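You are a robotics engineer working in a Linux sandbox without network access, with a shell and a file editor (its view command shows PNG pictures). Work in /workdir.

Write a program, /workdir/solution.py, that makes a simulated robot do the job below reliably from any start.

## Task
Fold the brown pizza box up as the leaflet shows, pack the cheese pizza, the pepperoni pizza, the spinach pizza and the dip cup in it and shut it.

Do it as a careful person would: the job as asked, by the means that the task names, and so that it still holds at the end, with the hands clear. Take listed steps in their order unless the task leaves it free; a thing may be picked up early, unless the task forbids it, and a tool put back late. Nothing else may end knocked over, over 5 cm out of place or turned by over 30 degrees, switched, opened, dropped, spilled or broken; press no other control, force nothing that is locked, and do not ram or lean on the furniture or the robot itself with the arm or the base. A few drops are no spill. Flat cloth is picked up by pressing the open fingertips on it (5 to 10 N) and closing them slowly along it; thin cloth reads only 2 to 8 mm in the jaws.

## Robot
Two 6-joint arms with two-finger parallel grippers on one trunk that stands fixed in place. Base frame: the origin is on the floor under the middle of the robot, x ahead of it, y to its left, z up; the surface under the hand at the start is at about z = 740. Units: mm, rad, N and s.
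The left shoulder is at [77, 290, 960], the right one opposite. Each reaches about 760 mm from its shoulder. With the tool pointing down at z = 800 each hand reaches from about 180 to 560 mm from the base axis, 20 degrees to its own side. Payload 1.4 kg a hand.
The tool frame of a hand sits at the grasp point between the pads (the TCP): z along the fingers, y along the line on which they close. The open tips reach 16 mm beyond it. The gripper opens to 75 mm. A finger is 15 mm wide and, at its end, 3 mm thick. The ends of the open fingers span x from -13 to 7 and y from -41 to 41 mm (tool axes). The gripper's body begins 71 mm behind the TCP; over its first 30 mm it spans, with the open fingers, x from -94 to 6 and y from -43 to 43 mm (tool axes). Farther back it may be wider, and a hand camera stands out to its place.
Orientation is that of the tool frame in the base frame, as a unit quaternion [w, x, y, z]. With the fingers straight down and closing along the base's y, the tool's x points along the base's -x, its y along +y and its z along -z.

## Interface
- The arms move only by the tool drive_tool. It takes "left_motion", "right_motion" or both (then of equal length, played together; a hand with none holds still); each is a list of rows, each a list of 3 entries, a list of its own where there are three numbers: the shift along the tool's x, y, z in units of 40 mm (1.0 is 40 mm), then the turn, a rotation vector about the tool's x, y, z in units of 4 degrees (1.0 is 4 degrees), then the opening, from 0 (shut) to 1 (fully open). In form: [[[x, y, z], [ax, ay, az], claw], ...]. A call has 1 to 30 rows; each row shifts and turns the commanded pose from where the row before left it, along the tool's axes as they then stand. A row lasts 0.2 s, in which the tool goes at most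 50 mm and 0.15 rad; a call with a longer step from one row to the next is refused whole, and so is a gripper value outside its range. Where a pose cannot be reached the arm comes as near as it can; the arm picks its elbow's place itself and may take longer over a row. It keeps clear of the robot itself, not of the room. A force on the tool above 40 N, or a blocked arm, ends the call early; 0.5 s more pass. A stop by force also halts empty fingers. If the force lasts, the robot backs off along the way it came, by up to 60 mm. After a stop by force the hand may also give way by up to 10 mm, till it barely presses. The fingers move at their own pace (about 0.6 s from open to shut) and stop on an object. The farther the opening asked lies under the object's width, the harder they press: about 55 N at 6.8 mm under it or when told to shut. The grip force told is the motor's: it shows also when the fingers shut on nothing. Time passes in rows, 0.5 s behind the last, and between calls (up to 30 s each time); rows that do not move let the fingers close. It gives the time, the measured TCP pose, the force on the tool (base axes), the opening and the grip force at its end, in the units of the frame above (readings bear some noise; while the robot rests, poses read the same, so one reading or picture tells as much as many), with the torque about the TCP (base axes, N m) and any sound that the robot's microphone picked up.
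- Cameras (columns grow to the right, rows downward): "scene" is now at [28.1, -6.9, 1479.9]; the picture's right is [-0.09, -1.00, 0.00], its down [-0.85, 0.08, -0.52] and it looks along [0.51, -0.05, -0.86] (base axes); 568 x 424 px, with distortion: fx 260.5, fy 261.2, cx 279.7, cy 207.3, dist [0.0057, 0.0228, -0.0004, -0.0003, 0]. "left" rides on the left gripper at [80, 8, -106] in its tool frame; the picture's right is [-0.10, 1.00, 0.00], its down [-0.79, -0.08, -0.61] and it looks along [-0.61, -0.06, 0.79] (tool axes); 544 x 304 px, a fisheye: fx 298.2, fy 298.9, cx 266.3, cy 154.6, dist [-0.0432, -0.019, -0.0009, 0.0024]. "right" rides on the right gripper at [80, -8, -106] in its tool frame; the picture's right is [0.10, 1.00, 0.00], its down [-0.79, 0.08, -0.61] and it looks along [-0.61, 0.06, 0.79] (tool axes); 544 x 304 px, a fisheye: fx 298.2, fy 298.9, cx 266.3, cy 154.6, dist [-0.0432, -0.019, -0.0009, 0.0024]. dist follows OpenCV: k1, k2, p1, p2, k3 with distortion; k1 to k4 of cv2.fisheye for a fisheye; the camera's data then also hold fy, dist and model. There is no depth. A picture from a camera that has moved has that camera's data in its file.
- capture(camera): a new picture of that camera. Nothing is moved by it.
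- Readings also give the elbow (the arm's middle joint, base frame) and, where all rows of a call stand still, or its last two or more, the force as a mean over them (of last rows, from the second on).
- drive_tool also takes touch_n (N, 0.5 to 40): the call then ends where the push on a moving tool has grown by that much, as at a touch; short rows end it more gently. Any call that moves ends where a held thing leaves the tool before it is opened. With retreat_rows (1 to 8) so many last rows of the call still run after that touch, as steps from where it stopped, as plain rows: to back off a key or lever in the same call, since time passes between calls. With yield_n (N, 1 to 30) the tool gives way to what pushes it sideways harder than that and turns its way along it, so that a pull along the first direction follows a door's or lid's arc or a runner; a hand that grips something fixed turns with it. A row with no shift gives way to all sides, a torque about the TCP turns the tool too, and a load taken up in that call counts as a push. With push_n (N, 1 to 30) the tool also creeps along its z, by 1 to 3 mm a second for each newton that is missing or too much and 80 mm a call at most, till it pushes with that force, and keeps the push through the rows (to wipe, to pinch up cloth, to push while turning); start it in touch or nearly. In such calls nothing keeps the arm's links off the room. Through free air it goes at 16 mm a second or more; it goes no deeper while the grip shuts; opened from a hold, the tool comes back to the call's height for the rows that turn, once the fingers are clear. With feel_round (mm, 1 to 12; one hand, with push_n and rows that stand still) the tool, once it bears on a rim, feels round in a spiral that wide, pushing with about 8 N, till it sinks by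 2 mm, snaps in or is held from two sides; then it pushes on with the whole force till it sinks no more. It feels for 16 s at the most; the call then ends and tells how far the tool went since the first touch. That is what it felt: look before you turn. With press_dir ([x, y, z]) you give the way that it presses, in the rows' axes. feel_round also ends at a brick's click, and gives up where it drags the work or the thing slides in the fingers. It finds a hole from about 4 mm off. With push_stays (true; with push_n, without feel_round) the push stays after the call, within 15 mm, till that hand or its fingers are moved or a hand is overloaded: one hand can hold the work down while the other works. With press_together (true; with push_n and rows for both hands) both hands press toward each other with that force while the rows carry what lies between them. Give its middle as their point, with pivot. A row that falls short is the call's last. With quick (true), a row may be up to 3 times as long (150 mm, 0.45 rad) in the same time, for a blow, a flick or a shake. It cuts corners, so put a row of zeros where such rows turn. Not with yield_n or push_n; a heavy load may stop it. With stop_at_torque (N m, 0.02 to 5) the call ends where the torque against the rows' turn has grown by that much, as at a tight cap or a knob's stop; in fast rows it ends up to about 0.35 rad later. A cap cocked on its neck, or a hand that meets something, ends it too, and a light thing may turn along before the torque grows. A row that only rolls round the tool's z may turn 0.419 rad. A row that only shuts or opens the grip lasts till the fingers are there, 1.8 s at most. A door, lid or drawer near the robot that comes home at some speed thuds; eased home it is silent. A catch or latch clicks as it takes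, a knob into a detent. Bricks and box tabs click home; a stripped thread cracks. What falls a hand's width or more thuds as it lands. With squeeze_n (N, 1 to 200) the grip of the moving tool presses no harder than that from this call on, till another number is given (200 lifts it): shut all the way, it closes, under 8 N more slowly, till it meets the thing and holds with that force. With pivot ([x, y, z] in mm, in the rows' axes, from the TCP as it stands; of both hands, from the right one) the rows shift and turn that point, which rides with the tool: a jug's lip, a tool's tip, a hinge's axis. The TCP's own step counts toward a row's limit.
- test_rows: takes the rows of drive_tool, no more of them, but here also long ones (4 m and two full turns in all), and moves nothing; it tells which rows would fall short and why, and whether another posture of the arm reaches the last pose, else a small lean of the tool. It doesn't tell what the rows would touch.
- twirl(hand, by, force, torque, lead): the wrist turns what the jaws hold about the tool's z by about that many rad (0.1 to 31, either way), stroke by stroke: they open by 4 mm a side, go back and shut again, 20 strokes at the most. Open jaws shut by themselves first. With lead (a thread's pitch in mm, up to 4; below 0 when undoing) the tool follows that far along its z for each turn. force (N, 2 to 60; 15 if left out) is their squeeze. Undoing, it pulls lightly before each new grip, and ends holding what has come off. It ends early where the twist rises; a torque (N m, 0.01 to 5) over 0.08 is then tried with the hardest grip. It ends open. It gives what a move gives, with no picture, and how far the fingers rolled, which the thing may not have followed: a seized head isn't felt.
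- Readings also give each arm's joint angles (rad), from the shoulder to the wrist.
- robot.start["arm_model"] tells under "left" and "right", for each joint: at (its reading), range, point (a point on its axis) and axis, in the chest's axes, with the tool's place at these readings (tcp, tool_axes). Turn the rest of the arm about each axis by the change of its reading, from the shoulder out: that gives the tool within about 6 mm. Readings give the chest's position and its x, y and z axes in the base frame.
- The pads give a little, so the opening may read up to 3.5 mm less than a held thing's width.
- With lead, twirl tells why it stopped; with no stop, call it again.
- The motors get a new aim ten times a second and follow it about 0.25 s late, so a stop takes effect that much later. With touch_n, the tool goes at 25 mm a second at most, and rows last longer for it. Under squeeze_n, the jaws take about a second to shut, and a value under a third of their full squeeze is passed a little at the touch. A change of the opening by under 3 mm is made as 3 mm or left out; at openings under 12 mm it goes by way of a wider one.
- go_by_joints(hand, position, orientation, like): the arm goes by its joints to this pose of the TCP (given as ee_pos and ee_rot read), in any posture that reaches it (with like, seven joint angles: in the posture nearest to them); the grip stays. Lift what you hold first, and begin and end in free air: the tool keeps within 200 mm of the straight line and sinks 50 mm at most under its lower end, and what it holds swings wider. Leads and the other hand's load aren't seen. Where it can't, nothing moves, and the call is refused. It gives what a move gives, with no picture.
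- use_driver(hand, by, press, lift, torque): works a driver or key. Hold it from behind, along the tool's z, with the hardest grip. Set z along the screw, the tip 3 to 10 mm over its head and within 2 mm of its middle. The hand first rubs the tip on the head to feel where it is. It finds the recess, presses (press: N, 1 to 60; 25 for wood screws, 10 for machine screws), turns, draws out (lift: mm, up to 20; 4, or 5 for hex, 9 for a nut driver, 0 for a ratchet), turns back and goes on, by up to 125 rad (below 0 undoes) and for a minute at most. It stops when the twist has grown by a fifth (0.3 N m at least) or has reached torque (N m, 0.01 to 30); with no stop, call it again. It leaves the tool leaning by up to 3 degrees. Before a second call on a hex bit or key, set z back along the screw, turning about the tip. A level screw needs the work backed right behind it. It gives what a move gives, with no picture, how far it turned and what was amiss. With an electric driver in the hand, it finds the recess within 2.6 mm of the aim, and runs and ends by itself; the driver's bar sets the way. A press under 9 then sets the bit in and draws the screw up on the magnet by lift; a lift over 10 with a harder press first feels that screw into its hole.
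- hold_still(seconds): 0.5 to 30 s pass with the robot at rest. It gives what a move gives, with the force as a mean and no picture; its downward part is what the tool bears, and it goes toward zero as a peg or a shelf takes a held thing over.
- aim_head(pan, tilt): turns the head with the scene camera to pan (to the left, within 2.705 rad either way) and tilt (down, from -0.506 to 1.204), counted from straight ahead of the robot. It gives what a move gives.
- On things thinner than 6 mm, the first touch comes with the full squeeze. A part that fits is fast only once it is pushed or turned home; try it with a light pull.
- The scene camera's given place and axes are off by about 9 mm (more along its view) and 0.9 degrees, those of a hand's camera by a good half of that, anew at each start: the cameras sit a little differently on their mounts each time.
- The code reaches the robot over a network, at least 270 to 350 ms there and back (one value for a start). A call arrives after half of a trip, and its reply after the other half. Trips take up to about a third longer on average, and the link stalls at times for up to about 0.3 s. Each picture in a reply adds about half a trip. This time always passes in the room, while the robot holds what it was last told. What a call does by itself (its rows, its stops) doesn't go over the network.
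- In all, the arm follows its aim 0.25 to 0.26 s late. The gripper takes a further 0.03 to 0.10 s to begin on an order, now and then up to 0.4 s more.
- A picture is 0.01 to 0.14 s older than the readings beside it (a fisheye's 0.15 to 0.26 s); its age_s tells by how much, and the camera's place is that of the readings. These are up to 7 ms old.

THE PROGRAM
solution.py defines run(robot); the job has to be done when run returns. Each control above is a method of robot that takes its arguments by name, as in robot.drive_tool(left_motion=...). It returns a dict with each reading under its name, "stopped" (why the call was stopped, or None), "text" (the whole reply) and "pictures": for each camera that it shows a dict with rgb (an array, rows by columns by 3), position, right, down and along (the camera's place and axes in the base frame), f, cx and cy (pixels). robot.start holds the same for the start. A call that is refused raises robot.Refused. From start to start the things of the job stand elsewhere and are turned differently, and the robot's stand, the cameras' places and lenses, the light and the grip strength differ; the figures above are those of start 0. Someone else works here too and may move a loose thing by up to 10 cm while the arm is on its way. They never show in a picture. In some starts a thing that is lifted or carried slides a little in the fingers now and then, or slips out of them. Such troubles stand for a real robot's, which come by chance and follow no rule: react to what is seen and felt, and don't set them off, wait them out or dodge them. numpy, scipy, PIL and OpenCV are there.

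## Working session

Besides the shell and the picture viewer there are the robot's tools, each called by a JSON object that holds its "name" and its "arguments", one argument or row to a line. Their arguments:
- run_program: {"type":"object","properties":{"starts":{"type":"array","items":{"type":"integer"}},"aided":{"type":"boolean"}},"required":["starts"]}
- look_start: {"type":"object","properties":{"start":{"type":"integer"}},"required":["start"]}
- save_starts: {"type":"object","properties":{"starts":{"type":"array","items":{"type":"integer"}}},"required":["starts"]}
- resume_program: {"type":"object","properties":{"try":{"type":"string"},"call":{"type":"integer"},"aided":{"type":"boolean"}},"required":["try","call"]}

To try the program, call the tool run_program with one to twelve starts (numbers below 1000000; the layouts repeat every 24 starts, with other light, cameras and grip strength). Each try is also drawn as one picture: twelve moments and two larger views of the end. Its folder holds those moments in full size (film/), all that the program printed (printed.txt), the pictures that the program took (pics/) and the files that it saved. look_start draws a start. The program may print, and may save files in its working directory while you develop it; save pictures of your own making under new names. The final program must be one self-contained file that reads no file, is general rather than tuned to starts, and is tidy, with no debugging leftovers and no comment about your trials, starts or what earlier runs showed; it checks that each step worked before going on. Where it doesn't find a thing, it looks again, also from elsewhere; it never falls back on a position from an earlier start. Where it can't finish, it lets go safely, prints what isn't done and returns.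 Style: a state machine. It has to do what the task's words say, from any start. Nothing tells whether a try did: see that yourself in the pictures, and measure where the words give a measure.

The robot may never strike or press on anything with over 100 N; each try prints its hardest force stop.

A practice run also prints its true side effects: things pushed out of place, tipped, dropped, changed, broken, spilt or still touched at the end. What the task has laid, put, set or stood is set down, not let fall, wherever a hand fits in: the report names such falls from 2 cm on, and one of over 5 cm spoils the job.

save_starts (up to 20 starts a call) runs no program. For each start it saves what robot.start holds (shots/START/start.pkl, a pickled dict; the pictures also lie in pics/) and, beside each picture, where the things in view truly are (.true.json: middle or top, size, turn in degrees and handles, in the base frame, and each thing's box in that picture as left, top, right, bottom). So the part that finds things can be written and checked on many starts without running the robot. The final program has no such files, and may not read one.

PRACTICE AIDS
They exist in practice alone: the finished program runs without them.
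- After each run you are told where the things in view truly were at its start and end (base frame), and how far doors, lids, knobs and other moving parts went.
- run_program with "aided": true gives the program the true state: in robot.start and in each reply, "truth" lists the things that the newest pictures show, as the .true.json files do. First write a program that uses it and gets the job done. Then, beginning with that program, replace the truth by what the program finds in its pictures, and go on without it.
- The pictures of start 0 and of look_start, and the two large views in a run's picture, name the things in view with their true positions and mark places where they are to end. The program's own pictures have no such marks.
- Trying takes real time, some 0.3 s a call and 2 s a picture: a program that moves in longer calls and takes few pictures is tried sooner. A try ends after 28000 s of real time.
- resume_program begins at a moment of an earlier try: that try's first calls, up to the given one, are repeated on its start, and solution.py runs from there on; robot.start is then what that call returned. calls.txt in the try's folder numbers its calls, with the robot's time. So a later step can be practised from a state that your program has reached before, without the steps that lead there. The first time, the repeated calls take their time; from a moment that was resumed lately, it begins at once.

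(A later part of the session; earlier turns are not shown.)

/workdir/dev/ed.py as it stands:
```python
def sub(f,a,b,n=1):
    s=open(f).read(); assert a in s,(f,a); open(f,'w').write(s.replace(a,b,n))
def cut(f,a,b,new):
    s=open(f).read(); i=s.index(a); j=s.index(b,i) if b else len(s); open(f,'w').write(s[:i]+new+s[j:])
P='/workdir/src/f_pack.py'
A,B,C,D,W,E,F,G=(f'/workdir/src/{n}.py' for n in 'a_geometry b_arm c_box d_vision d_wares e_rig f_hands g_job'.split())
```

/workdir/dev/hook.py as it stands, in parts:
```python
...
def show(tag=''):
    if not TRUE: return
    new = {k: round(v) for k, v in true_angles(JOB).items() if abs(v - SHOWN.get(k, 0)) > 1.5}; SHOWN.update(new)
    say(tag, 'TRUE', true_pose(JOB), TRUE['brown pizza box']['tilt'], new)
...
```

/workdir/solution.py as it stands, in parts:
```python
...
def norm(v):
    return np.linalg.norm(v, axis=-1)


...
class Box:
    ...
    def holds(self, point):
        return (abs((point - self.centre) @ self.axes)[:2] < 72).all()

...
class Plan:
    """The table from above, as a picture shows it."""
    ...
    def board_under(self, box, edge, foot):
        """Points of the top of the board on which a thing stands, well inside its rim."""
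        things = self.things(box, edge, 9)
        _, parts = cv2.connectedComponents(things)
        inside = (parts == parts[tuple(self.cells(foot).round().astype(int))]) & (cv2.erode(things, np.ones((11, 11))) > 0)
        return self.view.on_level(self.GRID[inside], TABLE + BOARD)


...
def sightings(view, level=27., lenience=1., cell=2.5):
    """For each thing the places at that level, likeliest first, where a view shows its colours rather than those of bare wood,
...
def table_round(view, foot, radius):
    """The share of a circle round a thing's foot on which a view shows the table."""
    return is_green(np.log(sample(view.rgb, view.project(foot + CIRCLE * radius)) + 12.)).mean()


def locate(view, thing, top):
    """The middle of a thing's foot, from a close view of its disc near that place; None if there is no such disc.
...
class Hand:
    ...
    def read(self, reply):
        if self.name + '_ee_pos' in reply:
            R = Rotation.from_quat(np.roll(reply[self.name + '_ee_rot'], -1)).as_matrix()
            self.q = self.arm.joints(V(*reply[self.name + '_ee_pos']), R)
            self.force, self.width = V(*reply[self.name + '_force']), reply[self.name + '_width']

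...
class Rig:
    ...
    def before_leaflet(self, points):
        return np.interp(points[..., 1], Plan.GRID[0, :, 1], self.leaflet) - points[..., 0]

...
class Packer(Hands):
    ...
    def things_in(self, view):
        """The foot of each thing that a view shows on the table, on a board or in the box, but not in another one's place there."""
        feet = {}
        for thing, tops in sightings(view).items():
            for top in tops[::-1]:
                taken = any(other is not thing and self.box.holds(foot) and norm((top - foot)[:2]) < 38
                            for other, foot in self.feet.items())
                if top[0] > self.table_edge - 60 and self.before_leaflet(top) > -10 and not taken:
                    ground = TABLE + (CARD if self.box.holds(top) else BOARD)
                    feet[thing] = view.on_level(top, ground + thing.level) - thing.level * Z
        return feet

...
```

```bash
cd /workdir && cat src/g_job.py
```

```text
# ---------------------------------------------------------------- the job

FRONT = ('front wall', 'wall top', 'inner wall')
LID = ('back wall', 'lid')
ENDS_OF_BOX = ('far ', 'near ')
LOCKED = 245            # the least sum of the front's creases with the tabs in their slots
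LOCKED_FRONT = {**dict(zip(FRONT, (90, 85, 95))), **{end + name: 90 for end in ENDS_OF_BOX for name in ('side', 'front ear')}}
FLAT_LID = dict.fromkeys(LID, 0)
SET = .65               # the share of a bend, beyond its first 11 degrees, that stays


@dataclass(frozen=True)
class Fold:
    """A step of the leaflet."""
    plan: str               # the method that plans it
    creases: tuple
    least: float            # what they add up to when it is done
    rest: float = 0.        # where a single crease should come to rest
    most: float = 0.        # how far it may be bent for that
    before: str = 'base'    # the panel that bars this step once it is up


BACK_EARS = [Fold('plan_ear', (end + 'back ear',), 85, 92, 165, 'back wall') for end in ENDS_OF_BOX]
TRAY_FOLDS = (*(Fold('plan_side', (end + 'side',), 83, 89, 160, end + 'front ear') for end in ENDS_OF_BOX),
              *(Fold('plan_ear', (end + 'front ear',), 78, 93, 165, 'front wall') for end in ENDS_OF_BOX),
              *(Fold('plan_ear', (end + 'side',), 80, 93, 165, 'front wall') for end in ENDS_OF_BOX),
              Fold('plan_front', FRONT, 80), Fold('plan_tuck', FRONT, LOCKED), *BACK_EARS)
HANDLE = Fold('plan_flap', ('flap',), 12, 22, 45, 'back wall')
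BACK_UP, LID_BACK, LID_UP = Fold('plan_lid', LID, 30, before='back wall'), Fold('plan_lid_back', LID, 0), Fold('plan_lid', LID, 30)
FLAP = Fold('plan_flap', ('flap',), 48, 53, 125, 'back wall')
LID_FOLDS = (*(Fold('plan_wing', (end + 'wing',), 87, 92, 168, 'back wall') for end in ENDS_OF_BOX), FLAP)


class Job:
    """The state machine: each state is a method that gives the name of the next. Every step that touches the box is followed
    by 'inspect', which measures what it did, and by 'choose', which repeats it or goes on."""
    MOST_TRIES, MOST_TROUBLES = 12, 40

    def __init__(self, robot):
        self.rig = Packer(robot)
        self.tries, self.troubles, self.calibrated, self.raised = Counter(), 0, False, False
        self.fold, self.farther, self.places, self.pulls = None, Counter(), [], []
        self.place, self.thing, self.packed, self.undone = None, None, {}, 'the box is not folded'

    def step(self, state):
        """Runs a state. Whatever goes wrong in it, the hands let go and the work is looked at anew."""
        try:
            return getattr(self, state)()
        except Exception as trouble:
            print(f'{state}: {trouble}')
            say('error', traceback.format_exc(-4)) if not isinstance(trouble, (Trouble, self.rig.robot.Refused)) else 0
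            self.troubles += 1
            self.rig.withdraw()
            return 'give_up' if self.troubles > self.MOST_TROUBLES else 'inspect' if self.calibrated else 'survey'

    def give_up(self):
        self.rig.withdraw()
        print('Not finished:', self.undone)

    # Looking

    def overview(self, guesses, span):
        """Clears the view and finds the box, in one of these states, with the scene camera; if need be from other sides."""
        rig = self.rig
        for hand in rig.hands:
            rig.park(hand)
        for pan in (None, .3, -.3):
            if pan is not None:
                rig.note(rig.robot.aim_head(pan=pan, tilt=1.))
            view = rig.view()
            seen = rig.find_box(view, guesses, span)
            if pan is not None:
                rig.note(rig.robot.aim_head(pan=0., tilt=1.))
            if seen:
                return view
        raise Trouble('the box is not found')

    def survey(self):
        rig = self.rig
        rig.box = None
        rig.forget()
        rig.note(rig.robot.aim_head(pan=0., tilt=1.))
        for hand in rig.hands:
            rig.park(hand, afresh=True)
        view = self.overview([Box(450, -84 * side, 0, side) for side in (1, -1)], 400)
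        plan = Plan(view)
        rig.table_edge, rig.leaflet = plan.table_edge(), plan.leaflet(rig.box)
        return 'calibrate'

    def calibrate(self):
        rig = self.rig
        before = rig.view()
        for hand in rig.hands:
            rig.calibrate(hand)
            rig.park(hand)
        after = rig.view()
        before.p, before.R = after.p, after.R
        for view in (before, after):
            view.register(rig.box, np.diag(np.repeat([20., 1], 3) ** 2))
        say('moved px', norm(before.project(rig.box.rim[0]) - after.project(rig.box.rim[0])).max())
        if norm(before.project(rig.box.rim[0]) - after.project(rig.box.rim[0])).max() > 1.5:
            raise Trouble('the blank has been moved')
        self.calibrated = True
        return 'inspect'

    def inspect(self):
        """Finds the box and the things, and measures the creases that the last step has worked on, and any back ear that it has knocked."""
        rig = self.rig
        view = self.overview([rig.box.folded(outcome) for outcome in rig.outcomes], 130)
        self.note_table(view)
        free = list(rig.outcomes[-1])
        if free:
            views = [view]
            for _ in range(2):
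                hand, aim = rig.vantage(self.fold.creases, views[1:])
                views.append(rig.look_from(hand, aim))
                rig.park(hand)
                rig.fit(views[-1], skip=free, earlier=views[:-1])
                rig.box = fold_to_fit(views, [rig.box.folded(outcome) for outcome in rig.outcomes], free)
            measured(self, free, views)
            short = self.fold.rest - rig.box.folds(self.fold.creases)
            if 0 < short < .6 * self.fold.rest:
                self.farther[self.fold] += min(short / SET, 15)
            if rig.box.folds(FRONT) > LOCKED - 60 * (rig.clicks > 1):
                rig.box = rig.box.folded(LOCKED_FRONT)
            if rig.box.folds(LID) < 4 + 3 * self.tries['make_fold', LID_BACK]:
                rig.box = rig.box.folded(FLAT_LID)
        rig.outcomes = [{}]
        for fold in BACK_EARS:
            made = fold.creases[0] not in free and rig.box.folds(fold.creases) > 60
            if made and rig.box.folds(LID) < 20 and view.shows_undone(rig.box, *fold.creases):
                self.fold = fold
                rig.expect(fold.creases, [45], [8])
                return 'inspect'
        return 'choose'

    def note_table(self, view):
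        """Notes where the things and their boards are, and the best place for the box."""
        rig, plan = self.rig, Plan(view)
        rig.table_edge, rig.leaflet = plan.table_edge(), plan.leaflet(rig.box)
        laid = {thing: foot for thing, foot in rig.feet.items() if rig.box.holds(foot)}
        rig.feet = {**laid, **rig.things_in(view)}
        if self.thing in rig.feet and rig.box.holds(rig.feet[self.thing]):
            self.note_packed(laid.get(self.thing, rig.feet[self.thing]))
        rig.feet = {**{thing: foot for thing, foot in rig.feet.items() if not rig.box.holds(foot)},
                    **{thing: rig.box.at(*spot) for thing, spot in self.packed.items()}}
        rig.boards = plan.boards(rig.box, rig.table_edge, [foot for foot in rig.feet.values() if not rig.box.holds(foot)])
        self.note_places(plan)

    def note_places(self, plan):
        """Ranks the places to which the box can be slid: square to the robot, within easy reach, clear of the other things.
        Flat panels are best taken up well on the table or well over its edge."""
        rig, box, room = self.rig, self.rig.box, plan.room(self.rig.box, self.rig.table_edge)
        creased = box.angles['flap'] > 40 and box.angles['near wing'] > 40
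        least = max(rig.table_edge + 102, 395) if creased else 395
        goals = np.array([(*box.centre[:2], box.yaw)] + [(least + x, y, 0) for x in range(-40, 31, 5) for y in range(-204, 205, 6)])
        outline = np.unique(((box.rim[0] - box.centre) @ box.axes * [.1, .1 * box.lid_side, 0]).round(), axis=0) * 10

        def placed(points, poses):
            return points @ rot(Z, poses[:, 2]).transpose(0, 2, 1) + poses[:, None] * [1, 1, 0]

        gaps = [sample(room, plan.cells(placed(outline, goals[0] + (goals - goals[0]) * share))[..., ::-1]).min(1)
                for share in (.33, .67, 1)]
        x, y, yaw = goals.T
        costs = abs(x - least) + abs(y + 84 * box.lid_side) / 2 + 5 * abs(yaw)
        costs += 4 * np.maximum(45 - gaps[-1], 0) + 20 * np.maximum(10 - np.min(gaps, 0), 0)
        if creased:
            costs += 3 * np.maximum(least - x, 0) * (least > 395)
        else:
            far_side = placed(np.array([(91, y * box.lid_side, 0) for y in range(-150, 330, 30)]), goals)
            costs += 4 * np.maximum(130 - rig.before_leaflet(far_side).min(1), 0)
        for name, edge in (('near side', V(-140, 0, 0)), ('near wing', V(-127.7, 250 * box.lid_side, 0))):
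            costs += 8 * np.maximum(22 - abs(placed(edge[None], goals)[:, 0, 0] - rig.table_edge - 6.5), 0) * (box.angles[name] < 15)
        order = 1 + costs[1:].argsort()
        self.places = [box.moved(*goals[i]) for i in order if costs[i] < costs[order[0]] + 250]
        self.place = self.places[0] if costs[0] > costs[order[0]] + (35 if box.angles['far side'] < 40 else 55) else None
        say('place', self.places[0].centre, round(costs[order[0]]), round(costs[0]), rig.table_edge, rig.leaflet.min(), {t.name[:4]: f.round().tolist() for t, f in rig.feet.items()})

    def note_packed(self, foot):
        """Counts the thing in hand as packed if that place, where it has been seen, is in the box."""
        if self.rig.box.holds(foot):
            self.packed[self.thing] = (foot - self.rig.box.centre) @ self.rig.box.axes
            self.thing = None

    def is_due(self, fold):
        """Whether a fold has still to be made. A little less will do where it has been made more than once."""
        box, allowance = self.rig.box, 2 * np.clip(self.tries['make_fold', fold] - 1, 0, 2)
        return box.folds(fold.creases) < fold.least - allowance and box.angles[fold.before] < 30

    def folds_due(self):
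        """The folds still to be made, in the leaflet's order. The flap's edge is turned up as a handle to raise the back wall by,
        a little at first. The lid then leans back, and is laid on the table for its own folds and for the packing."""
        slope = self.rig.box.folds(LID)
        self.raised |= not self.is_due(BACK_UP)
        if not self.raised:
            handle = HANDLE if self.tries['make_fold', BACK_UP] < 2 else FLAP
            return [fold for fold in (*TRAY_FOLDS, *([] if slope else [handle]), BACK_UP) if self.is_due(fold)]
        return [LID_BACK] if slope and not self.packed else [fold for fold in (*TRAY_FOLDS, *LID_FOLDS) if self.is_due(fold)]

    def choose(self):
        """Picks the first step that is not done yet."""
        rig, box, folds = self.rig, self.rig.box, self.folds_due()
        loose = [thing for thing in THINGS if thing not in self.packed]
        self.fold = folds[0] if folds else LID_UP
        if folds:
            unseated = box.folds(FRONT) > LOCKED and self.tries['seat', FRONT] < 1 + (rig.clicks < 2)
            state, what = ('seat', FRONT) if unseated else ('make_fold', self.fold)
            self.undone = f'the {self.fold.creases[0]} is not folded, {len(loose)} things are not packed and the box is not shut'
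        elif loose:
            state, self.thing, what = 'pack', loose[0], loose[0]
            self.undone = f'not packed: {", ".join(thing.name for thing in loose)}; the box is not shut'
        elif self.pulls and self.tries['put_board_back', len(self.pulls)] < 2:
            state, what = 'put_board_back', len(self.pulls)
        elif box.folds(LID) < 175.5 or not self.tries['press_lid', LID_UP]:
            ajar = box.folds(LID) > 168 and self.tries['press_lid', LID_UP] < 2 * max(self.tries['shut', LID_UP], 1)
            state = 'make_fold' if self.is_due(LID_UP) else 'press_lid' if ajar else 'shut'
            what, self.undone = LID_UP, 'the box is not shut'
        else:
            return 'finish'
        if self.place and box.folds(LID) < 10 and self.tries['shift', what] < 3 and not self.tries['make_room', what]:
            state = 'shift'
        rig.failures = self.tries[state, what]
        self.tries[state, what] += 1
        return state if self.tries[state, what] <= self.MOST_TRIES else 'give_up'

    def finish(self):
        for hand in self.rig.hands:
            self.rig.park(hand)
        print('The box is folded, packed and shut.')

    # Folding

    def make_fold(self):
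        try:
            plan = getattr(self, self.fold.plan)()
        except NoRoom:
            return 'make_room'
        self.rig.bend(*plan, more=self.farther[self.fold] / 10)
        return 'inspect'

    def make_room(self):
        """Finds the best place for the box at which the hands can make the fold."""
        rig, box, tried = self.rig, self.rig.box, [self.rig.box]
        self.tries['make_room', self.fold] += 1
        for place in self.places:
            if len(tried) < 20 and min(norm(place.centre - other.centre) for other in tried) > 17:
                tried.append(place)
                rig.box = box.moved(*place.centre[:2], 0)
                try:
                    getattr(self, self.fold.plan)()
                    self.place = rig.box
                    return 'shift'
                except NoRoom:
                    continue
                finally:
                    rig.box, rig.outcomes = box, [{}]
        return 'give_up'

    def shift(self):
        floor = [(0, 2)] if self.packed else [(x, y) for x in range(-70, 71, 20) for y in (-70, -40, -10)]
        self.rig.drag(self.place, [floor, [(x, y) for x in range(-70, 71, 20) for y in (230, 260)]])
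        return 'inspect'

    def seat(self):
        """Presses the inner wall right down, so that its tabs click home. A second press makes up for what the first was off by."""
        rig, inward = self.rig, self.rig.box.axes[:, 1]
        aims = [(hand, Aim(rig.box.at(0, -88.5, 52), plumb(way * inward), .8)) for hand in rig.hands for way in (1, -1)]
        hand, aim = min(aims, key=lambda pair: rig.strain(pair[0], pair[1:]) + norm(pair[1].point - pair[0].arm.base) / 100)
        for _ in range(2):
            rig.press(hand, aim, 32)
            aim = aim.shifted(.6 * (aim.point - hand.now().point) @ inward * inward)
            rig.let_up(hand)
        return 'inspect'

    # The plan for a fold is the working hand, its strokes, the other hand's stance and press, and the seconds to hold the bend.

    def overbend(self):
        return min(self.fold.rest / SET + 11 + self.farther[self.fold], self.fold.most)

    def plan_panel(self, edges, spots):
        """Takes a panel up at one of these points of its edge and bends it over, while the other hand presses on one of the spots.
        The edge of a flat panel has to lie well on the table or hang over, and an arm that is drawn far in takes it up badly."""
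        rig, (name,), angle = self.rig, self.fold.creases, self.overbend()
        creases = [Crease(rig.box, name, V(*edge, 0)) for edge in edges]
        margins = [crease.at(0, crease.width)[0] - rig.table_edge for crease in creases]
        options = [(abs(lean) / 12 + max(330 - norm((crease.foot - hand.arm.base)[:2]), 0) / 20, hand,
                    crease.scoop(sign, lean, angle, margin < 0, (25, 29, 21)[rig.failures % 3]))
                   for crease, margin in zip(creases, margins) if not -7 < margin < 20 or crease.rest > 15
                   for hand in rig.hands for lean in (0, -14, 14) for sign in (1, -1)]
        boxes = [rig.box.folded({name: a}) for a in (45, 90, angle)]
        enough = max(angle - 3, 140) if name.endswith('wing') else np.inf
        return *rig.team(options, spots, boxes), 27, 12, lambda tip: creases[0].angle_of(tip) > enough

    def plan_side(self):
        name, = self.fold.creases
        sign = PANELS[name][2][0]
        names = [name.replace('side', part) for part in ('side', 'front ear', 'back ear')]
        self.rig.expect(names, (45, 0, 0), (86, -10, -10), (91, -28, -28))
        return self.plan_panel([(140 * sign, y) for y in range(-60, 61, 30)],
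                               [(x * sign, y) for x in range(-35, 26, 15) for y in range(-80, 81, 20)])

    def plan_wing(self):
        sign = PANELS[self.fold.creases[0]][2][0]
        self.rig.expect(self.fold.creases, [45], [96])
        return self.plan_panel([(127.7 * sign, y) for y in range(215, 291, 25)],
                               [(x * sign, y) for x in range(-35, 26, 15) for y in range(170, 311, 20)])

    def plan_flap(self):
        self.rig.expect(self.fold.creases, [self.fold.rest / 2], [self.fold.rest + 7])
        return self.plan_panel([(x, 367) for x in (-30, 0, 30)], [(x, y) for x in range(-40, 41, 20) for y in range(195, 271, 15)])

    def plan_ear(self):
        """Rolls an ear in. A side that leans out is drawn in by its front ear."""
        rig, name, angle = self.rig, self.fold.creases[0].replace('side', 'front ear'), self.overbend()
        toward = PANELS[name][2][1]
        crease = Crease(rig.box, name, V(138 * np.sign(PANELS[name][3][0, 0]), 127 * toward, 0))
        leans = [(hand, tilt, rot(np.cross(crease.foot - hand.arm.base, Z), tilt)) for hand in rig.hands for tilt in (0, 10, 20, 30)]
        options = [((tilt / 18) ** 2 + (first + 8) / 18, hand, crease.roll(sign, lean, first, angle, self.fold.rest, 22 * (toward < 0)))
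                   for hand, tilt, lean in leans for sign in (1, -1) for first in (-8, 7, 22)]
        spots = [(x, y) for x in range(-40, 41, 20) for y in ((0, 20, 40, 60, 80) if toward < 0 else (-50, -30, 200, 230, 260, 290))]
        rig.expect([name, PANELS[name][0]][:1 + (toward < 0)], (45, 86), (88, 76), (88, 86))
        return *rig.team(options, spots, [rig.box.folded({name: a}) for a in (90, angle)], grip=.8), 16, 12

    def team_for_front(self, strokes, rows):
        rig = self.rig
        options = [(abs(lean) / 12 + abs(x) / 25, hand, strokes(Front(rig.box, x), sign, lean))
                   for hand in rig.hands for x in (0, -15, 15) for lean in (0, -14, 14) for sign in (1, -1)]
        boxes = [rig.box.folded(dict(zip(FRONT, (90, a, a)))) for a in (30, 50)]
        return rig.team(options, [(x, y) for x in range(-40, 41, 20) for y in rows], boxes, grip=.8)

    def plan_front(self):
        self.rig.expect(FRONT, (22, 15, 0), (52, 47, 2))
        return *self.team_for_front(Front.scoop, range(-10, 61, 14)), 18, 10

    def plan_tuck(self):
        self.rig.clicks = 0
        self.rig.expect(FRONT, (55, 55, 35), (88, 75, 60), (90, 83, 96))
        return *self.team_for_front(Front.tuck, (60, 80, 120, 160)), 20, 1

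    def plan_lid(self):
        rig = self.rig
        options = [(abs(lean) / 12, hand, Lid(rig.box).lift(sign, lean))
                   for hand in rig.hands for lean in (0, -14, 14, -26, 26) for sign in (1, -1)]
        boxes = [rig.box.folded(dict(zip(LID, angles))) for angles in ((45, 20), (90, 14))]
        rig.expect(LID, (8, 10), (30, 2), (30, 42), (40, 11))
        return *rig.team(options, [(x, y) for x in (-8, 0, 8) for y in (-12, -4, 4)], boxes), 15, 10

    def plan_lid_back(self):
        rig = self.rig
        options = [(abs(lean) / 12 + abs(x) / 25, hand, Lid(rig.box).lay(sign, lean, x))
                   for hand in rig.hands for x in (0, -25, 25) for lean in (0, -14, 14) for sign in (1, -1)]
        rig.expect(LID, (2, 0), (18, 4))
        return *rig.team(options, [(x, y) for x in range(-40, 41, 20) for y in (-40, -20, 0)], [rig.box], grip=.8), 15, 10

    # Packing and shutting

    def pack(self):
        """Packs a thing. After a failure it sees whether that lies at a board's edge, and after two it seeks the thing anew."""
        rig, failures = self.rig, self.rig.failures % 3
        if self.thing not in rig.feet or failures == 2:
            rig.feet[self.thing] = rig.seek(self.thing)
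        elif failures and .3 < table_round(rig.view(), rig.feet[self.thing], 45) < .9:
            return 'clear_board'
        self.note_packed(foot := rig.feet[self.thing])
        try:
            if self.thing:
                rig.transfer(self.thing, foot)
        except NoRoom:
            rig.feet[self.thing] = foot
            return 'pull_board'
        return 'inspect'

    def board(self):
        """The hand nearest to the thing to be packed, that thing's foot, and spots on the board that it touches."""
        rig, foot = self.rig, self.rig.feet[self.thing]
        for hand in rig.hands:
            rig.park(hand)
        spots = Plan(rig.view()).board_under(rig.box, rig.table_edge, foot)
        if not (norm(spots - foot) > 45).any():
            raise Trouble(f'the {self.thing.name} cannot be taken where it lies')
        return min(rig.hands, key=lambda hand: norm(foot - hand.arm.base)), foot, spots

    def pull_board(self):
        """Draws a board nearer with a thing that is out of reach."""
        hand, foot, spots = self.board()
        toward = (hand.arm.base - foot) * [1, 1, 0]
        if norm(toward) < 620:
            raise Trouble(f'the {self.thing.name} cannot be taken where it lies')
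        self.pulls.append(self.rig.pull(hand, foot, spots, 70 * unit(toward)))
        return 'inspect'

    def clear_board(self):
        """Draws a board away from a thing that lies half on it or hard by it."""
        hand, foot, spots = self.board()
        away = (spots - foot)[np.argsort(abs(norm(spots - foot) - 55))[:40]].mean(0) * [1, 1, 0]
        self.pulls.append(self.rig.pull(hand, foot, spots, 35 * unit(away)))
        return 'inspect'

    def put_board_back(self):
        self.rig.slide(*self.pulls[-1])
        self.pulls.pop()
        return 'inspect'

    def expect_lid(self):
        rest = min(self.rig.box.angles['flap'], 70)
        self.rig.expect((*LID, 'flap'), (90, 90, 88), (88, 76, rest), (50, 50, rest))

    def shut(self):
        self.expect_lid()
        self.rig.shut()
        return 'inspect'

    def press_lid(self):
        """Pushes the lid right down at its front."""
        rig = self.rig
        self.expect_lid()
        hand, top = rig.hands[::rig.box.lid_side][1], Lid(rig.box).guide(166, 50)
        rig.travel(hand, top.shifted(60 * Z))
        rig.move(hand, top.shifted(8 * Z, force=-2 * Z), top.but(force=-4 * Z), speed=5, still=2)
        peek(hand, 'press', 0)
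        rig.wait(10)
        rig.let_up(hand)
        return 'inspect'


def run(robot):
    job, state = Job(robot), 'survey'
    while state:
        state = job.step(state)
```

```bash
cd /workdir && cat src/d_wares.py; cat dev/sk.py
```

```text
# ---------------------------------------------------------------- the things to be packed

CIRCLE = rot(Z, np.arange(0, 360, 7.5))[:, :, 0]


@dataclass(frozen=True)
class Thing:
    """A round thing with a disc on its top, a pizza's sauce or the cup's lid. Its colours are those of the middle, the disc's rim,
    what is next to that and what is round about, each as redness, blueness, brightness and unevenness."""
    name: str
    width: float
    height: float
    disc: float         # the disc's radius
    level: float        # its height over the foot
    contrast: tuple     # weights of redness, blueness and brightness that set it off
    colours: tuple
    leeway: float       # how badly its colours may fit

    def balls(self, middle):
        """Balls all round its side, for any leading axes of its middle."""
        return middle[..., None, :] + CIRCLE[::6] * (self.width - self.height) / 2, np.full(8, self.height / 2 + 1)


def pizza(topping, leeway, *colours):
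    return Thing(topping + ' pizza', 55, 17, 20.8, 15, (1, .3, 0), (*colours, (.5, -.12, -.1, .12)), leeway)


THINGS = (pizza('cheese', 60, (.5, -.29, .44, .09), (.81, -.34, -.1, .1), (.69, -.21, 0, .08)),
          pizza('pepperoni', 60, (.92, -.12, -.28, .19), (.92, -.19, -.24, .12), (.71, -.18, -.06, .07)),
          pizza('spinach', 30, (.34, -.3, .15, .12), (.72, -.29, -.09, .11), (.65, -.2, 0, .08)),
          Thing('dip cup', 46, 20, 23.9, 20, (0, .7, .4),
                ((.26, .26, .52, .01), (.3, .23, .46, .04), (.41, .11, .12, .08), (.45, -.06, -.14, .12)), 28))
WOOD = (.52, -.08, .1, .03), (.54, -.1, .02, .04), (.54, -.1, -.02, .06), (.48, -.08, -.05, .14)


def sightings(view, level=27., lenience=1., cell=2.5):
    """For each thing the places at that level, likeliest first, where a view shows its colours rather than those of bare wood,
    but not on the leaflet's paper."""
    grid = np.stack(np.meshgrid(np.arange(150, 900, cell), np.arange(-650, 650, cell), [TABLE + level], indexing='ij'), -1)[:, :, 0]
    shown, radius, rings = view.colours(grid), np.hypot(*np.mgrid[-15:16, -15:16]) * cell, []
    shown = cv2.GaussianBlur(shown, (0, 0), 2.4 / cell) if view.fisheye else shown
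    for inner, outer in ((0, 12), (18, 22), (23, 27), (32, 37)):
        ring = ((radius >= inner) & (radius < outer)).astype(np.float32)
        mean, square = (cv2.filter2D(image, -1, ring / ring.sum()) for image in (shown, shown[..., 0] ** 2))
        rings.append(np.dstack([mean, np.sqrt(abs(square - mean[..., 0] ** 2))]))
    leeway = V([.05, .12, .07, .04], [.07, .12, .09, .04], [.05, .05, .07, .03], [.2, .07, .15, .15])

    def misfit_of(colours):
        off = np.stack(rings, 2) - colours
        return (((off - off[:, :, :3].mean(2, keepdims=True) * [.3, .3, .7, 0]) / leeway) ** 2).sum((2, 3))

    misfits, wood, found, around = {thing: misfit_of(thing.colours) for thing in THINGS}, misfit_of(WOOD), {}, np.ones((25, 25))
    paper = cv2.blur(((shown[..., 1] > .1) & (shown[..., 2] > .15)).astype(np.float32), (40, 40)) > .27
    best = cv2.erode(np.min(list(misfits.values()), 0), around)
    for thing, misfit in misfits.items():
        likely = ((misfit == cv2.erode(misfit, around)) & (misfit < np.minimum(best + 6, wood)) & (misfit < thing.leeway * lenience)
                  & ~paper & view.shows(grid, 8))
        found[thing] = grid[likely][np.argsort((2 * misfit - best)[likely])]
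    return found


def disc_near(view, thing, top):
    """The share of a circle that a view shows as the rim of the thing's disc near that place, its middle, and how high the thing's
    foot is over the table, to judge by its size."""
    radii, radius = np.arange(13, 32, .5), thing.disc
    for reach in (6, 4, 2.5):
        tint = cv2.GaussianBlur(view.colours(top + CIRCLE[:, None] * radii[:, None]) @ V(*thing.contrast), (5, 1), 0)
        fall = ((tint[:, :-4] - tint[:, 4:]) * (abs(radii[2:-2] - radius) < reach)
                * (tint[:, :-4] > V(*thing.contrast) @ thing.colours[2][:3]))
        edges, weight, terms = radii[2:-2][fall.argmax(1)], np.clip(fall.max(1), 1e-3, .2), np.c_[CIRCLE[:, :2], np.ones(len(CIRCLE))]
        fit = V(0, 0, radius)
        for scale in (4, 2, 1, .7):
            trust = weight / (1 + ((terms @ fit - edges) / scale) ** 2)
            fit = np.linalg.lstsq(terms * trust[:, None], edges * trust, rcond=None)[0]
        top, radius = top + V(*fit[:2], 0), fit[2]
    height = view.p[2] + (top - view.p)[2] * thing.disc / radius - thing.level - TABLE
    return ((abs(terms @ fit - edges) < 1.2) & (weight > .06)).mean() * (-15 < height < 27), top, height


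def table_round(view, foot, radius):
    """The share of a circle round a thing's foot on which a view shows the table."""
    return is_green(np.log(sample(view.rgb, view.project(foot + CIRCLE * radius)) + 12.)).mean()


def locate(view, thing, top):
    """The middle of a thing's foot, from a close view of its disc near that place; None if there is no such disc.
    The disc's size and the colour round it tell whether the thing stands on a board or on the table."""
    share, top, height = max((disc_near(view, thing, top + aside) for aside in (0, *6 * CIRCLE[::8], *13 * CIRCLE[::4])),
                             key=lambda disc: disc[0])
    say('disc', thing.name, round(share, 2), round(height, 1))
    if share < .5:
        return None
    ground = TABLE + BOARD * (height - BOARD / 2 > 25 * (table_round(view, top - thing.level * Z, 35) - .4))
    return view.on_level(top, ground + thing.level) - thing.level * Z


def drift(earlier, view, top):
    """How far aside a later view shows the thing with this top; None if it is not within a centimetre."""
    grid = top + np.dstack([*np.mgrid[-38:39, -38:39], np.zeros((77, 77))])
    before, now = (cv2.GaussianBlur(each.colours(grid).astype(np.float32), (0, 0), 1.2) for each in (earlier, view))
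    match = cv2.matchTemplate(now, before[10:-10, 10:-10], cv2.TM_CCOEFF_NORMED)
    say('drift', match.max(), np.unravel_index(match.argmax(), match.shape))
    return V(*np.unravel_index(match.argmax(), match.shape), 10) - 10 if match.max() > .6 else None
exec(open('/workdir/dev/off.py').read())
def say(*a): pass
import collections,re
S=collections.Counter(); rng=np.random.default_rng(0)
for d in sorted(glob.glob('/workdir/runs/101_start*')+glob.glob('/workdir/runs/097_start*')):
    lay=int(d.split('start')[1])%24; T=truth(lay); det=open(d+'/detail.txt').read(); m=re.search(r'#(\d+) == pack',det); last=int(m[1]) if m else 999
    if not all(t.name in T for t in THINGS): continue
    for f in sorted(glob.glob(d+'/view*.pkl')):
        if int(f[-8:-4])>last: continue
        w=pickle.load(open(f,'rb'))
        if not w['fisheye']: continue
        v=View(dict(rgb=w['rgb'],position=w['p'],right=w['R'][:,0],down=w['R'][:,1],along=w['R'][:,2],f=w['f'][0],fy=w['f'][1],cx=w['c'][0],cy=w['c'][1],dist=w['dist'],model='fisheye'))
        tops={t:V(*T[t.name]['centre'])+7*Z for t in THINGS}
        vis={t:v.shows(p[None],25)[0] and norm(p-v.p)<430 and unit(v.p-p)[2]>.6 and sample(v.hidden,v.project(p+CIRCLE*25)).mean()<.1 for t,p in tops.items()}
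        if not any(vis.values()) and rng.random()>.15: continue
        S['views']+=1
        for key,len_ in (('old',1),('new',2)):
            for t,x in sightings(v,27,len_).items():
                x=[p for p in x if 200<p[0]<720]
                if key=='new': x=[p for p in x if locate(v,t,p) is not None]
                good=len(x) and norm((x[0]-tops[t])[:2])<30
                if vis[t]: S[key,t.name,'hit' if good else 'miss']+=1
                if len(x) and not good: S[key,t.name,'false']+=1; key=='new' and print(f[-30:],t.name,x[0],{k.name[:4]:p[:2].tolist() for k,p in tops.items() if norm((x[0]-p)[:2])<40})
for k,n in sorted(S.items(),key=str): print(k,n)
```

```bash
cd /workdir && grep -n "class Plan" -A 95 src/d_vision.py; cat runs/105_start4800/printed.txt; echo ---; cat runs/105_start4806/printed.txt
```

```text
209:class Plan:
210-    """The table from above, as a picture shows it."""
211-    CELL = 4.
212-    CORNER = V(100, -860)
213-    GRID = np.stack(np.meshgrid(np.arange(100, 1000, CELL), np.arange(-860, 860, CELL), [TABLE], indexing='ij'), -1)[:, :, 0]
214-
215-    def __init__(self, view):
216-        self.view = view
217-        uv = view.project(self.GRID)
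218-        self.rgb = sample(view.rgb, uv).astype(np.float32) + 6
219-        red, green, blue = np.moveaxis(np.log(self.rgb), -1, 0)
220-        self.green = is_green(np.log(self.rgb))
221-        self.card = (red - green > .06) & (red - blue > .3)
222-        self.bare = self.green | (red - green < .08) & (green < view.table_colour[1] - .1)
223-
224-    def cells(self, points):
225-        """Row and column of points, with fractions."""
226-        return (points[..., :2] - self.CORNER) / self.CELL
227-
228-    def shadow(self, box):
229-        """The cells that the box covers in the picture."""
230-        mask = np.zeros(self.green.shape, np.uint8)
231-        for (R, origin), (*_, corners) in zip(box.frames, PANELS.values()):
232-            ground = self.view.on_level(origin + corners @ R[:, :2].T, TABLE)
233-            cv2.fillPoly(mask, [(self.cells(ground)[:, ::-1] * 8).round().astype(np.int32)], 1, shift=3)
234-        return mask
235-
236-    def search(self, boxes, span):
237-        """Of these boxes, each shifted by up to span, the one that best fits the card on the table, and its score before it."""
238-        evidence = (self.card.astype(np.float32) - self.green) * (self.GRID[..., 0] > self.table_edge())
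239-        n, best = int(span / self.CELL), (-np.inf, None)
240-        for box in boxes:
241-            inside = self.shadow(box)
242-            pattern = (inside - 1.5 * (cv2.dilate(inside, np.ones((9, 9))) - inside)).astype(np.float32)
243-            x, y, w, h = cv2.boundingRect((pattern != 0).astype(np.uint8))
244-            score = cv2.matchTemplate(np.pad(evidence, n)[y:y + h + 2 * n, x:x + w + 2 * n], pattern[y:y + h, x:x + w], cv2.TM_CCORR)
245-            shift = (V(*np.unravel_index(score.argmax(), score.shape)) - n) * self.CELL
246-            best = max(best, (score.max(), box.moved(*(box.centre[:2] + shift), box.yaw)), key=lambda pair: pair[0])
247-        return best
248-
249-    def table_edge(self):
250-        """The x of the table top's near edge."""
251-        bright = self.rgb[..., 1] > .7 * np.percentile(self.rgb[..., 1][self.green], 30)
252-        top = cv2.morphologyEx((self.green & bright).astype(np.uint8), cv2.MORPH_OPEN, np.ones((3, 9)))[:, abs(self.GRID[0, :, 1]) < 520]
253-        return self.CORNER[0] + (np.percentile(top.argmax(0)[top.any(0)], 30) - .5) * self.CELL
254-
255-    def things(self, box, edge, size):
256-        """The cells of whatever else than the box is on the table and at least so many cells wide."""
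257-        x, y = self.GRID[..., 0], self.GRID[..., 1]
258-        things = ~self.bare & (cv2.dilate(self.shadow(box), np.ones((5, 5))) == 0) & (x > edge + 12) & (abs(y) < 700)
259-        return cv2.morphologyEx(things.astype(np.uint8), cv2.MORPH_OPEN, np.ones((size, size)))
260-
261-    def leaflet(self, box):
262-        """For each column, the least x of the leaflet's foot there and close by."""
263-        cells = cv2.dilate(self.things(box, 540, 31), np.ones((17, 17))) & self.things(box, 540, 4)
264-        cells = cv2.dilate(cells, np.ones((1, 17)))
265-        return np.where(cells.any(0), self.GRID[cells.argmax(0), 0, 0], 1000)
266-
267-    def room(self, box, edge):
268-        """For each cell, the distance to the nearest thing on the table other than the box."""
269-        return cv2.distanceTransform(1 - self.things(box, edge, 7), cv2.DIST_L2, 5) * self.CELL
270-
271-    def boards(self, box, edge, feet):
272-        """Points all over what is on the table near these places."""
273-        cells = self.GRID[::3, ::3][self.things(box, edge, 9)[::3, ::3] > 0]
274-        return cells[cdist(cells, feet).min(1) < 80] if len(feet) else cells[:0]
275-
276-    def board_under(self, box, edge, foot):
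277-        """Points of the top of the board on which a thing stands, well inside its rim."""
278-        things = self.things(box, edge, 9)
279-        _, parts = cv2.connectedComponents(things)
280-        inside = (parts == parts[tuple(self.cells(foot).round().astype(int))]) & (cv2.erode(things, np.ones((11, 11))) > 0)
281-        return self.view.on_level(self.GRID[inside], TABLE + BOARD)
make_fold: the finger has slipped off the card
pack: a move ended early: stopped in row 18 (left hand): the held thing left the tool; the commanded pose is now the measured one
clear_board: the spinach pizza cannot be taken where it lies
pack: the spinach pizza is not found
The box is folded, packed and shut.
---
make_fold: the finger has slipped off the card
make_fold: the finger has slipped off the card
make_fold: the finger has slipped off the card
make_fold: the finger has slipped off the card
make_fold: a move ended early: stopped in row 6 (left hand): the force on the tool passed its limit at 40 N (the readings are from after the stop); the commanded pose is now the measured one
make_fold: the finger has slipped off the card
pack: a move ended early: stopped in row 15 (left hand): the held thing left the tool; the commanded pose is now the measured one
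clear_board: the spinach pizza cannot be taken where it lies
The box is folded, packed and shut.
```

```bash
cd /workdir && python3 - <<'Q'
exec(open('dev/ed.py').read())
sub(P,'''        """The foot of each thing that a view shows on the table, on a board or in the box, but not in another one's place there."""
        feet = {}
        for thing, tops in sightings(view).items():
            for top in tops[::-1]:
                taken = any(other is not thing and self.box.holds(foot) and norm((top - foot)[:2]) < 38
                            for other, foot in self.feet.items())
                if top[0] > self.table_edge - 60 and self.before_leaflet(top) > -10 and not taken:
''','''        """The foot of each thing that a view shows on the table, on a board or in the box, but not in another one's place there.
        In a hand's view its colours may fit less well, but its disc has to show."""
        feet = {}
        for thing, tops in sightings(view, lenience=1 + view.fisheye).items():
            for top in tops[::-1]:
                taken = any(other is not thing and self.box.holds(foot) and norm((top - foot)[:2]) < 38
                            for other, foot in self.feet.items())
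                possible = top[0] > self.table_edge - 60 and self.before_leaflet(top) > -10 and not taken
                if possible and (not view.fisheye or locate(view, thing, top) is not None):
''')
sub(G,'''        elif failures and .3 < table_round(rig.view(), rig.feet[self.thing], 45) < .9:
''','''        elif failures and self.is_by_board(rig.feet[self.thing]):
''')
sub(G,'''    def board(self):
''','''    def is_by_board(self, foot):
        view = self.rig.view()
        spots = Plan(view).board_under(self.rig.box, self.rig.table_edge, foot)
        return .3 < table_round(view, foot, 45) < .9 and (norm(spots - foot) > 45).any()

    def board(self):
''')
Q
grep -n "fisheye" src/*.py; grep -n "things_in" src/*.py; dev/clean.sh; diff solution.py clean_105.py
```

```text
src/d_vision.py:26:        self.dist, self.fisheye = V(*picture.get('dist', [0] * 5)), picture.get('model') == 'fisheye'
src/d_vision.py:35:        self.grain = cv2.GaussianBlur(np.dstack([right ** 2, 2 * right * down, down ** 2]), (0, 0), 1.5 if self.fisheye else .7)
src/d_vision.py:40:        if self.fisheye:
src/d_vision.py:54:        undo = cv2.fisheye.undistortPoints if self.fisheye else cv2.undistortPoints
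src/d_vision.py:55:        xy = undo(np.asarray(uv, float).reshape(-1, 1, 2), K, self.dist[:4] if self.fisheye else self.dist)[:, 0]
src/d_vision.py:105:            cv2.circle(mask, (u, v), 5 if self.fisheye else 1, 0, -1)
src/d_vision.py:117:        u, v = np.moveaxis([across, np.where(fluted & self.fisheye, across[:, ::-1] * [1, -1], across)], -1, 0)
src/d_vision.py:197:        return sum(view.match(box, moving, mask) * (1 if view.fisheye else .5) for view, mask in zip(views, masks)) - odd, tried, box
src/d_wares.py:43:    shown = cv2.GaussianBlur(shown, (0, 0), 2.4 / cell) if view.fisheye else shown
src/f_pack.py:12:        for thing, tops in sightings(view, lenience=1 + view.fisheye).items():
src/f_pack.py:17:                if possible and (not view.fisheye or locate(view, thing, top) is not None):
src/f_pack.py:8:    def things_in(self, view):
src/f_pack.py:31:            feet = self.things_in(self.look_from(hand, aim)) if aim else {}
src/g_job.py:144:        rig.feet = {**laid, **rig.things_in(view)}
undefined []
unused ['run'] []
2247 lines; >140: 0  >150: 0 max 140
1636,1637c1636
<         """The foot of each thing that a view shows on the table, on a board or in the box, but not in another one's place there.
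<         In a hand's view its colours may fit less well, but its disc has to show."""
---
>         """The foot of each thing that a view shows on the table, on a board or in the box, but not in another one's place there."""
1639c1638
<         for thing, tops in sightings(view, lenience=1 + view.fisheye).items():
---
>         for thing, tops in sightings(view).items():
1643,1644c1642
<                 possible = top[0] > self.table_edge - 60 and self.before_leaflet(top) > -10 and not taken
<                 if possible and (not view.fisheye or locate(view, thing, top) is not None):
---
>                 if top[0] > self.table_edge - 60 and self.before_leaflet(top) > -10 and not taken:
2175c2173
<         elif failures and self.is_by_board(rig.feet[self.thing]):
---
>         elif failures and .3 < table_round(rig.view(), rig.feet[self.thing], 45) < .9:
2185,2189d2182
< 
<     def is_by_board(self, foot):
<         view = self.rig.view()
<         spots = Plan(view).board_under(self.rig.box, self.rig.table_edge, foot)
<         return .3 < table_round(view, foot, 45) < .9 and (norm(spots - foot) > 45).any()
```

{"name": "run_program", "arguments": {
  "starts": [4812,4813,4814,4815,4816,4817,4818,4819,4820,4821,4822,4823]
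}}

```text
start 4812: the program ran to its end; ended at 2272 s after 738 calls; force stops 0; side effects: none; picture: runs/106_start4812/film.png
truly, at the start (base frame, mm): brown pizza box middle [496.0, 67.0, 741.0], turned 29.0 degrees; cheese pizza middle [571.0, 489.0, 760.0], turned 71.0 degrees; brown pizza box inside top [496.0, 69.0, 743.0], turned 29.0 degrees; pepperoni pizza middle [508.0, -423.0, 760.0], turned 3.0 degrees; spinach pizza middle [476.0, 521.0, 760.0], turned 151.0 degrees; dip cup middle [569.0, -343.0, 762.0], turned -37.0 degrees; brown pizza box left lid wing middle [289.0, 227.0, 741.0], turned to 0.0 degrees (shut 90.0, open 0.0); brown pizza box lid middle [383.0, 275.0, 741.0], turned to 0.0 degrees (shut 90.0, open 0.0); brown pizza box left back ear middle [338.0, 117.0, 741.0], turned to 0.0 degrees (shut 90.0, open 0.0); brown pizza box back wall middle [439.0, 173.0, 741.0], turned to -0.0 degrees (shut 90.0, open 0.0); brown pizza box lid flap middle [330.0, 372.0, 741.0], turned to 0.0 degrees (shut 90.0, open 0.0); brown pizza box right lid wing middle [475.0, 328.0, 741.0], turned to 0.0 degrees (shut 90.0, open 0.0); serving board middle [539.0, -383.0, 746.0], turned -37.0 degrees; brown pizza box right back ear middle [540.0, 228.0, 741.0], turned to 0.0 degrees (shut 90.0, open 0.0); brown pizza box left side middle [395.0, 12.0, 741.0], turned to 0.0 degrees (shut 90.0, open 0.0); brown pizza box right side middle [598.0, 122.0, 741.0], turned to 0.0 degrees (shut 90.0, open 0.0)
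truly, at the end (base frame, mm): brown pizza box middle [396.0, -88.0, 741.0], turned -1.0 degrees; brown pizza box inside top [396.0, -86.0, 743.0], turned -1.0 degrees; serving board middle [523.0, 505.0, 746.0], turned 71.0 degrees; serving board middle [539.0, -383.0, 746.0], turned -37.0 degrees; brown pizza box wall top middle [394.0, -181.0, 789.0], turned to 93.0 degrees (shut 90.0, open 0.0); brown pizza box front wall middle [394.0, -184.0, 766.0], turned to 89.4 degrees (shut 90.0, open 0.0); brown pizza box inner wall middle [394.0, -177.0, 766.0], turned to 86.2 degrees (shut 90.0, open 0.0)
truly, parts that move: brown pizza box left lid wing turns from 90 (shut) to 0 (open) degrees: 0 at the start, 0 to 156.6 on the way, 93.1 at the end; brown pizza box lid turns from 90 (shut) to 0 (open) degrees: 0 at the start, -1.2 to 94.5 on the way, 94.5 at the end; brown pizza box left back ear turns from 90 (shut) to 0 (open) degrees: 0 at the start, -53.4 to 150 on the way, 89.4 at the end; brown pizza box back wall turns from 90 (shut) to 0 (open) degrees: -0 at the start, -1.5 to 90.6 on the way, 87.5 at the end; brown pizza box lid flap turns from 90 (shut) to 0 (open) degrees: 0 at the start, 0 to 104.5 on the way, 85.2 at the end; brown pizza box right lid wing turns from 90 (shut) to 0 (open) degrees: 0 at the start, 0 to 155.2 on the way, 92.3 at the end; brown pizza box right back ear turns from 90 (shut) to 0 (open) degrees: 0 at the start, -65.5 to 152 on the way, 89.4 at the end; brown pizza box left side turns from 90 (shut) to 0 (open) degrees: 0 at the start, 0 to 153 on the way, 89.6 at the end
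The box is folded, packed and shut.

start 4813: the program ran to its end; ended at 2289 s after 731 calls; force stops 0; side effects: none; picture: runs/106_start4813/film.png
truly, at the start (base frame, mm): brown pizza box middle [415.0, -120.0, 741.0], turned 16.0 degrees; cheese pizza middle [473.0, 366.0, 760.0], turned 41.0 degrees; brown pizza box inside top [414.0, -118.0, 743.0], turned 16.0 degrees; pepperoni pizza middle [462.0, -565.0, 760.0], turned 25.0 degrees; spinach pizza middle [407.0, 441.0, 760.0], turned 121.0 degrees; dip cup middle [488.0, -468.0, 762.0], turned -15.0 degrees; serving board middle [440.0, 404.0, 746.0], turned 41.0 degrees; brown pizza box left side middle [304.0, -152.0, 741.0], turned to 0.0 degrees (shut 90.0, open 0.0); brown pizza box left front ear middle [337.0, -270.0, 741.0], turned to -0.0 degrees (shut 90.0, open 0.0); brown pizza box left back ear middle [271.0, -36.0, 741.0], turned to 0.0 degrees (shut 90.0, open 0.0); brown pizza box front wall middle [448.0, -236.0, 741.0], turned to -0.0 degrees (shut 90.0, open 0.0); brown pizza box wall top middle [455.0, -263.0, 741.0], turned to -0.0 degrees (shut 90.0, open 0.0); brown pizza box back wall middle [381.0, -4.0, 741.0], turned to -0.0 degrees (shut 90.0, open 0.0); brown pizza box lid flap middle [319.0, 214.0, 741.0], turned to 0.0 degrees (shut 90.0, open 0.0); brown pizza box inner wall middle [463.0, -288.0, 741.0], turned to 0.0 degrees (shut 90.0, open 0.0); brown pizza box right side middle [526.0, -88.0, 741.0], turned to 0.0 degrees (shut 90.0, open 0.0)
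truly, at the end (base frame, mm): brown pizza box middle [425.0, -107.0, 741.0], turned 0.0 degrees; cheese pizza middle [376.0, -66.0, 751.0], turned -1.0 degrees; brown pizza box inside top [425.0, -105.0, 743.0], turned 0.0 degrees; pepperoni pizza middle [379.0, -144.0, 751.0], turned 118.0 degrees; spinach pizza middle [467.0, -69.0, 751.0], turned 104.0 degrees; dip cup middle [459.0, -144.0, 753.0], turned 133.0 degrees; serving board middle [475.0, -517.0, 746.0], turned -15.0 degrees; serving board middle [440.0, 404.0, 746.0], turned 41.0 degrees; brown pizza box wall top middle [424.0, -201.0, 789.0], turned to 94.4 degrees (shut 90.0, open 0.0); brown pizza box front wall middle [424.0, -204.0, 766.0], turned to 89.4 degrees (shut 90.0, open 0.0); brown pizza box inner wall middle [424.0, -197.0, 765.0], turned to 84.7 degrees (shut 90.0, open 0.0); brown pizza box lid flap middle [424.0, -192.0, 763.0], turned to 85.1 degrees (shut 90.0, open 0.0)
truly, parts that move: brown pizza box left side turns from 90 (shut) to 0 (open) degrees: 0 at the start, 0 to 150.8 on the way, 89.7 at the end; brown pizza box left front ear turns from 90 (shut) to 0 (open) degrees: -0 at the start, -45.4 to 148.4 on the way, 89.6 at the end; brown pizza box left back ear turns from 90 (shut) to 0 (open) degrees: 0 at the start, -45.4 to 146.7 on the way, 89.4 at the end; brown pizza box front wall turns from 90 (shut) to 0 (open) degrees: -0 at the start, -0 to 90.6 on the way, 89.4 at the end; brown pizza box wall top turns from 90 (shut) to 0 (open) degrees: -0 at the start, -0 to 98.5 on the way, 94.4 at the end; brown pizza box back wall turns from 90 (shut) to 0 (open) degrees: -0 at the start, -1.5 to 90.5 on the way, 87.5 at the end; brown pizza box lid flap turns from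 90 (shut) to 0 (open) degrees: 0 at the start, 0 to 102.9 on the way, 85.1 at the end; brown pizza box inner wall turns from 90 (shut) to 0 (open) degrees: 0 at the start, 0 to 110.5 on the way, 84.7 at the end
The box is folded, packed and shut.

start 4814: the program ran to its end; ended at 2301 s after 771 calls; force stops 0; side effects: none; picture: runs/106_start4814/film.png
truly, at the start (base frame, mm): brown pizza box middle [489.0, 6.0, 741.0], turned 20.0 degrees; cheese pizza middle [615.0, 368.0, 760.0], turned -171.0 degrees; brown pizza box inside top [488.0, 7.0, 743.0], turned 20.0 degrees; pepperoni pizza middle [544.0, -515.0, 760.0], turned 111.0 degrees; spinach pizza middle [631.0, 269.0, 760.0], turned -91.0 degrees; dip cup middle [449.0, -483.0, 762.0], turned 71.0 degrees; brown pizza box left front ear middle [423.0, -149.0, 741.0], turned to -0.0 degrees (shut 90.0, open 0.0); brown pizza box left lid wing middle [307.0, 194.0, 741.0], turned to 0.0 degrees (shut 90.0, open 0.0); brown pizza box left back ear middle [339.0, 79.0, 741.0], turned to 0.0 degrees (shut 90.0, open 0.0); brown pizza box left side middle [380.0, -34.0, 741.0], turned to 0.0 degrees (shut 90.0, open 0.0); brown pizza box lid middle [408.0, 228.0, 741.0], turned to 0.0 degrees (shut 90.0, open 0.0); brown pizza box back wall middle [447.0, 119.0, 741.0], turned to -0.0 degrees (shut 90.0, open 0.0); brown pizza box lid flap middle [370.0, 332.0, 741.0], turned to 0.0 degrees (shut 90.0, open 0.0); brown pizza box front wall middle [530.0, -108.0, 741.0], turned to -0.0 degrees (shut 90.0, open 0.0); brown pizza box wall top middle [540.0, -133.0, 741.0], turned to -0.0 degrees (shut 90.0, open 0.0); brown pizza box inner wall middle [549.0, -159.0, 741.0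], turned to 0.0 degrees (shut 90.0, open 0.0)
truly, at the end (base frame, mm): brown pizza box middle [388.0, -97.0, 741.0], turned 0.0 degrees; cheese pizza middle [430.0, -52.0, 751.0], turned -146.0 degrees; brown pizza box inside top [388.0, -96.0, 743.0], turned 0.0 degrees; pepperoni pizza middle [434.0, -138.0, 751.0], turned 103.0 degrees; spinach pizza middle [349.0, -57.0, 751.0], turned -110.0 degrees; dip cup middle [350.0, -137.0, 753.0], turned 143.0 degrees; serving board middle [496.0, -499.0, 746.0], turned 71.0 degrees; brown pizza box wall top middle [389.0, -191.0, 789.0], turned to 94.4 degrees (shut 90.0, open 0.0); brown pizza box front wall middle [389.0, -194.0, 766.0], turned to 89.4 degrees (shut 90.0, open 0.0); brown pizza box inner wall middle [389.0, -187.0, 765.0], turned to 84.7 degrees (shut 90.0, open 0.0); brown pizza box lid flap middle [389.0, -183.0, 770.0], turned to 86.9 degrees (shut 90.0, open 0.0); brown pizza box right front ear middle [451.0, -190.0, 766.0], turned to 89.6 degrees (shut 90.0, open 0.0); serving board middle [623.0, 318.0, 746.0], turned -171.0 degrees
truly, parts that move: brown pizza box left front ear turns from 90 (shut) to 0 (open) degrees: -0 at the start, -34 to 148.2 on the way, 89.6 at the end; brown pizza box left lid wing turns from 90 (shut) to 0 (open) degrees: 0 at the start, 0 to 158.1 on the way, 94.1 at the end; brown pizza box left back ear turns from 90 (shut) to 0 (open) degrees: 0 at the start, -34 to 146.5 on the way, 89.4 at the end; brown pizza box left side turns from 90 (shut) to 0 (open) degrees: 0 at the start, 0 to 148.1 on the way, 89.7 at the end; brown pizza box lid turns from 90 (shut) to 0 (open) degrees: 0 at the start, -1.4 to 92.7 on the way, 92.7 at the end; brown pizza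 box back wall turns from 90 (shut) to 0 (open) degrees: -0 at the start, -1.5 to 90.5 on the way, 87.4 at the end; brown pizza box lid flap turns from 90 (shut) to 0 (open) degrees: 0 at the start, 0 to 108 on the way, 86.9 at the end; brown pizza box front wall turns from 90 (shut) to 0 (open) degrees: -0 at the start, -0 to 90.7 on the way, 89.4 at the end
make_fold: the finger has slipped off the card
The box is folded, packed and shut.

start 4815: the program ran to its end; ended at 2359 s after 794 calls; force stops 0; side effects: none; picture: runs/106_start4815/film.png
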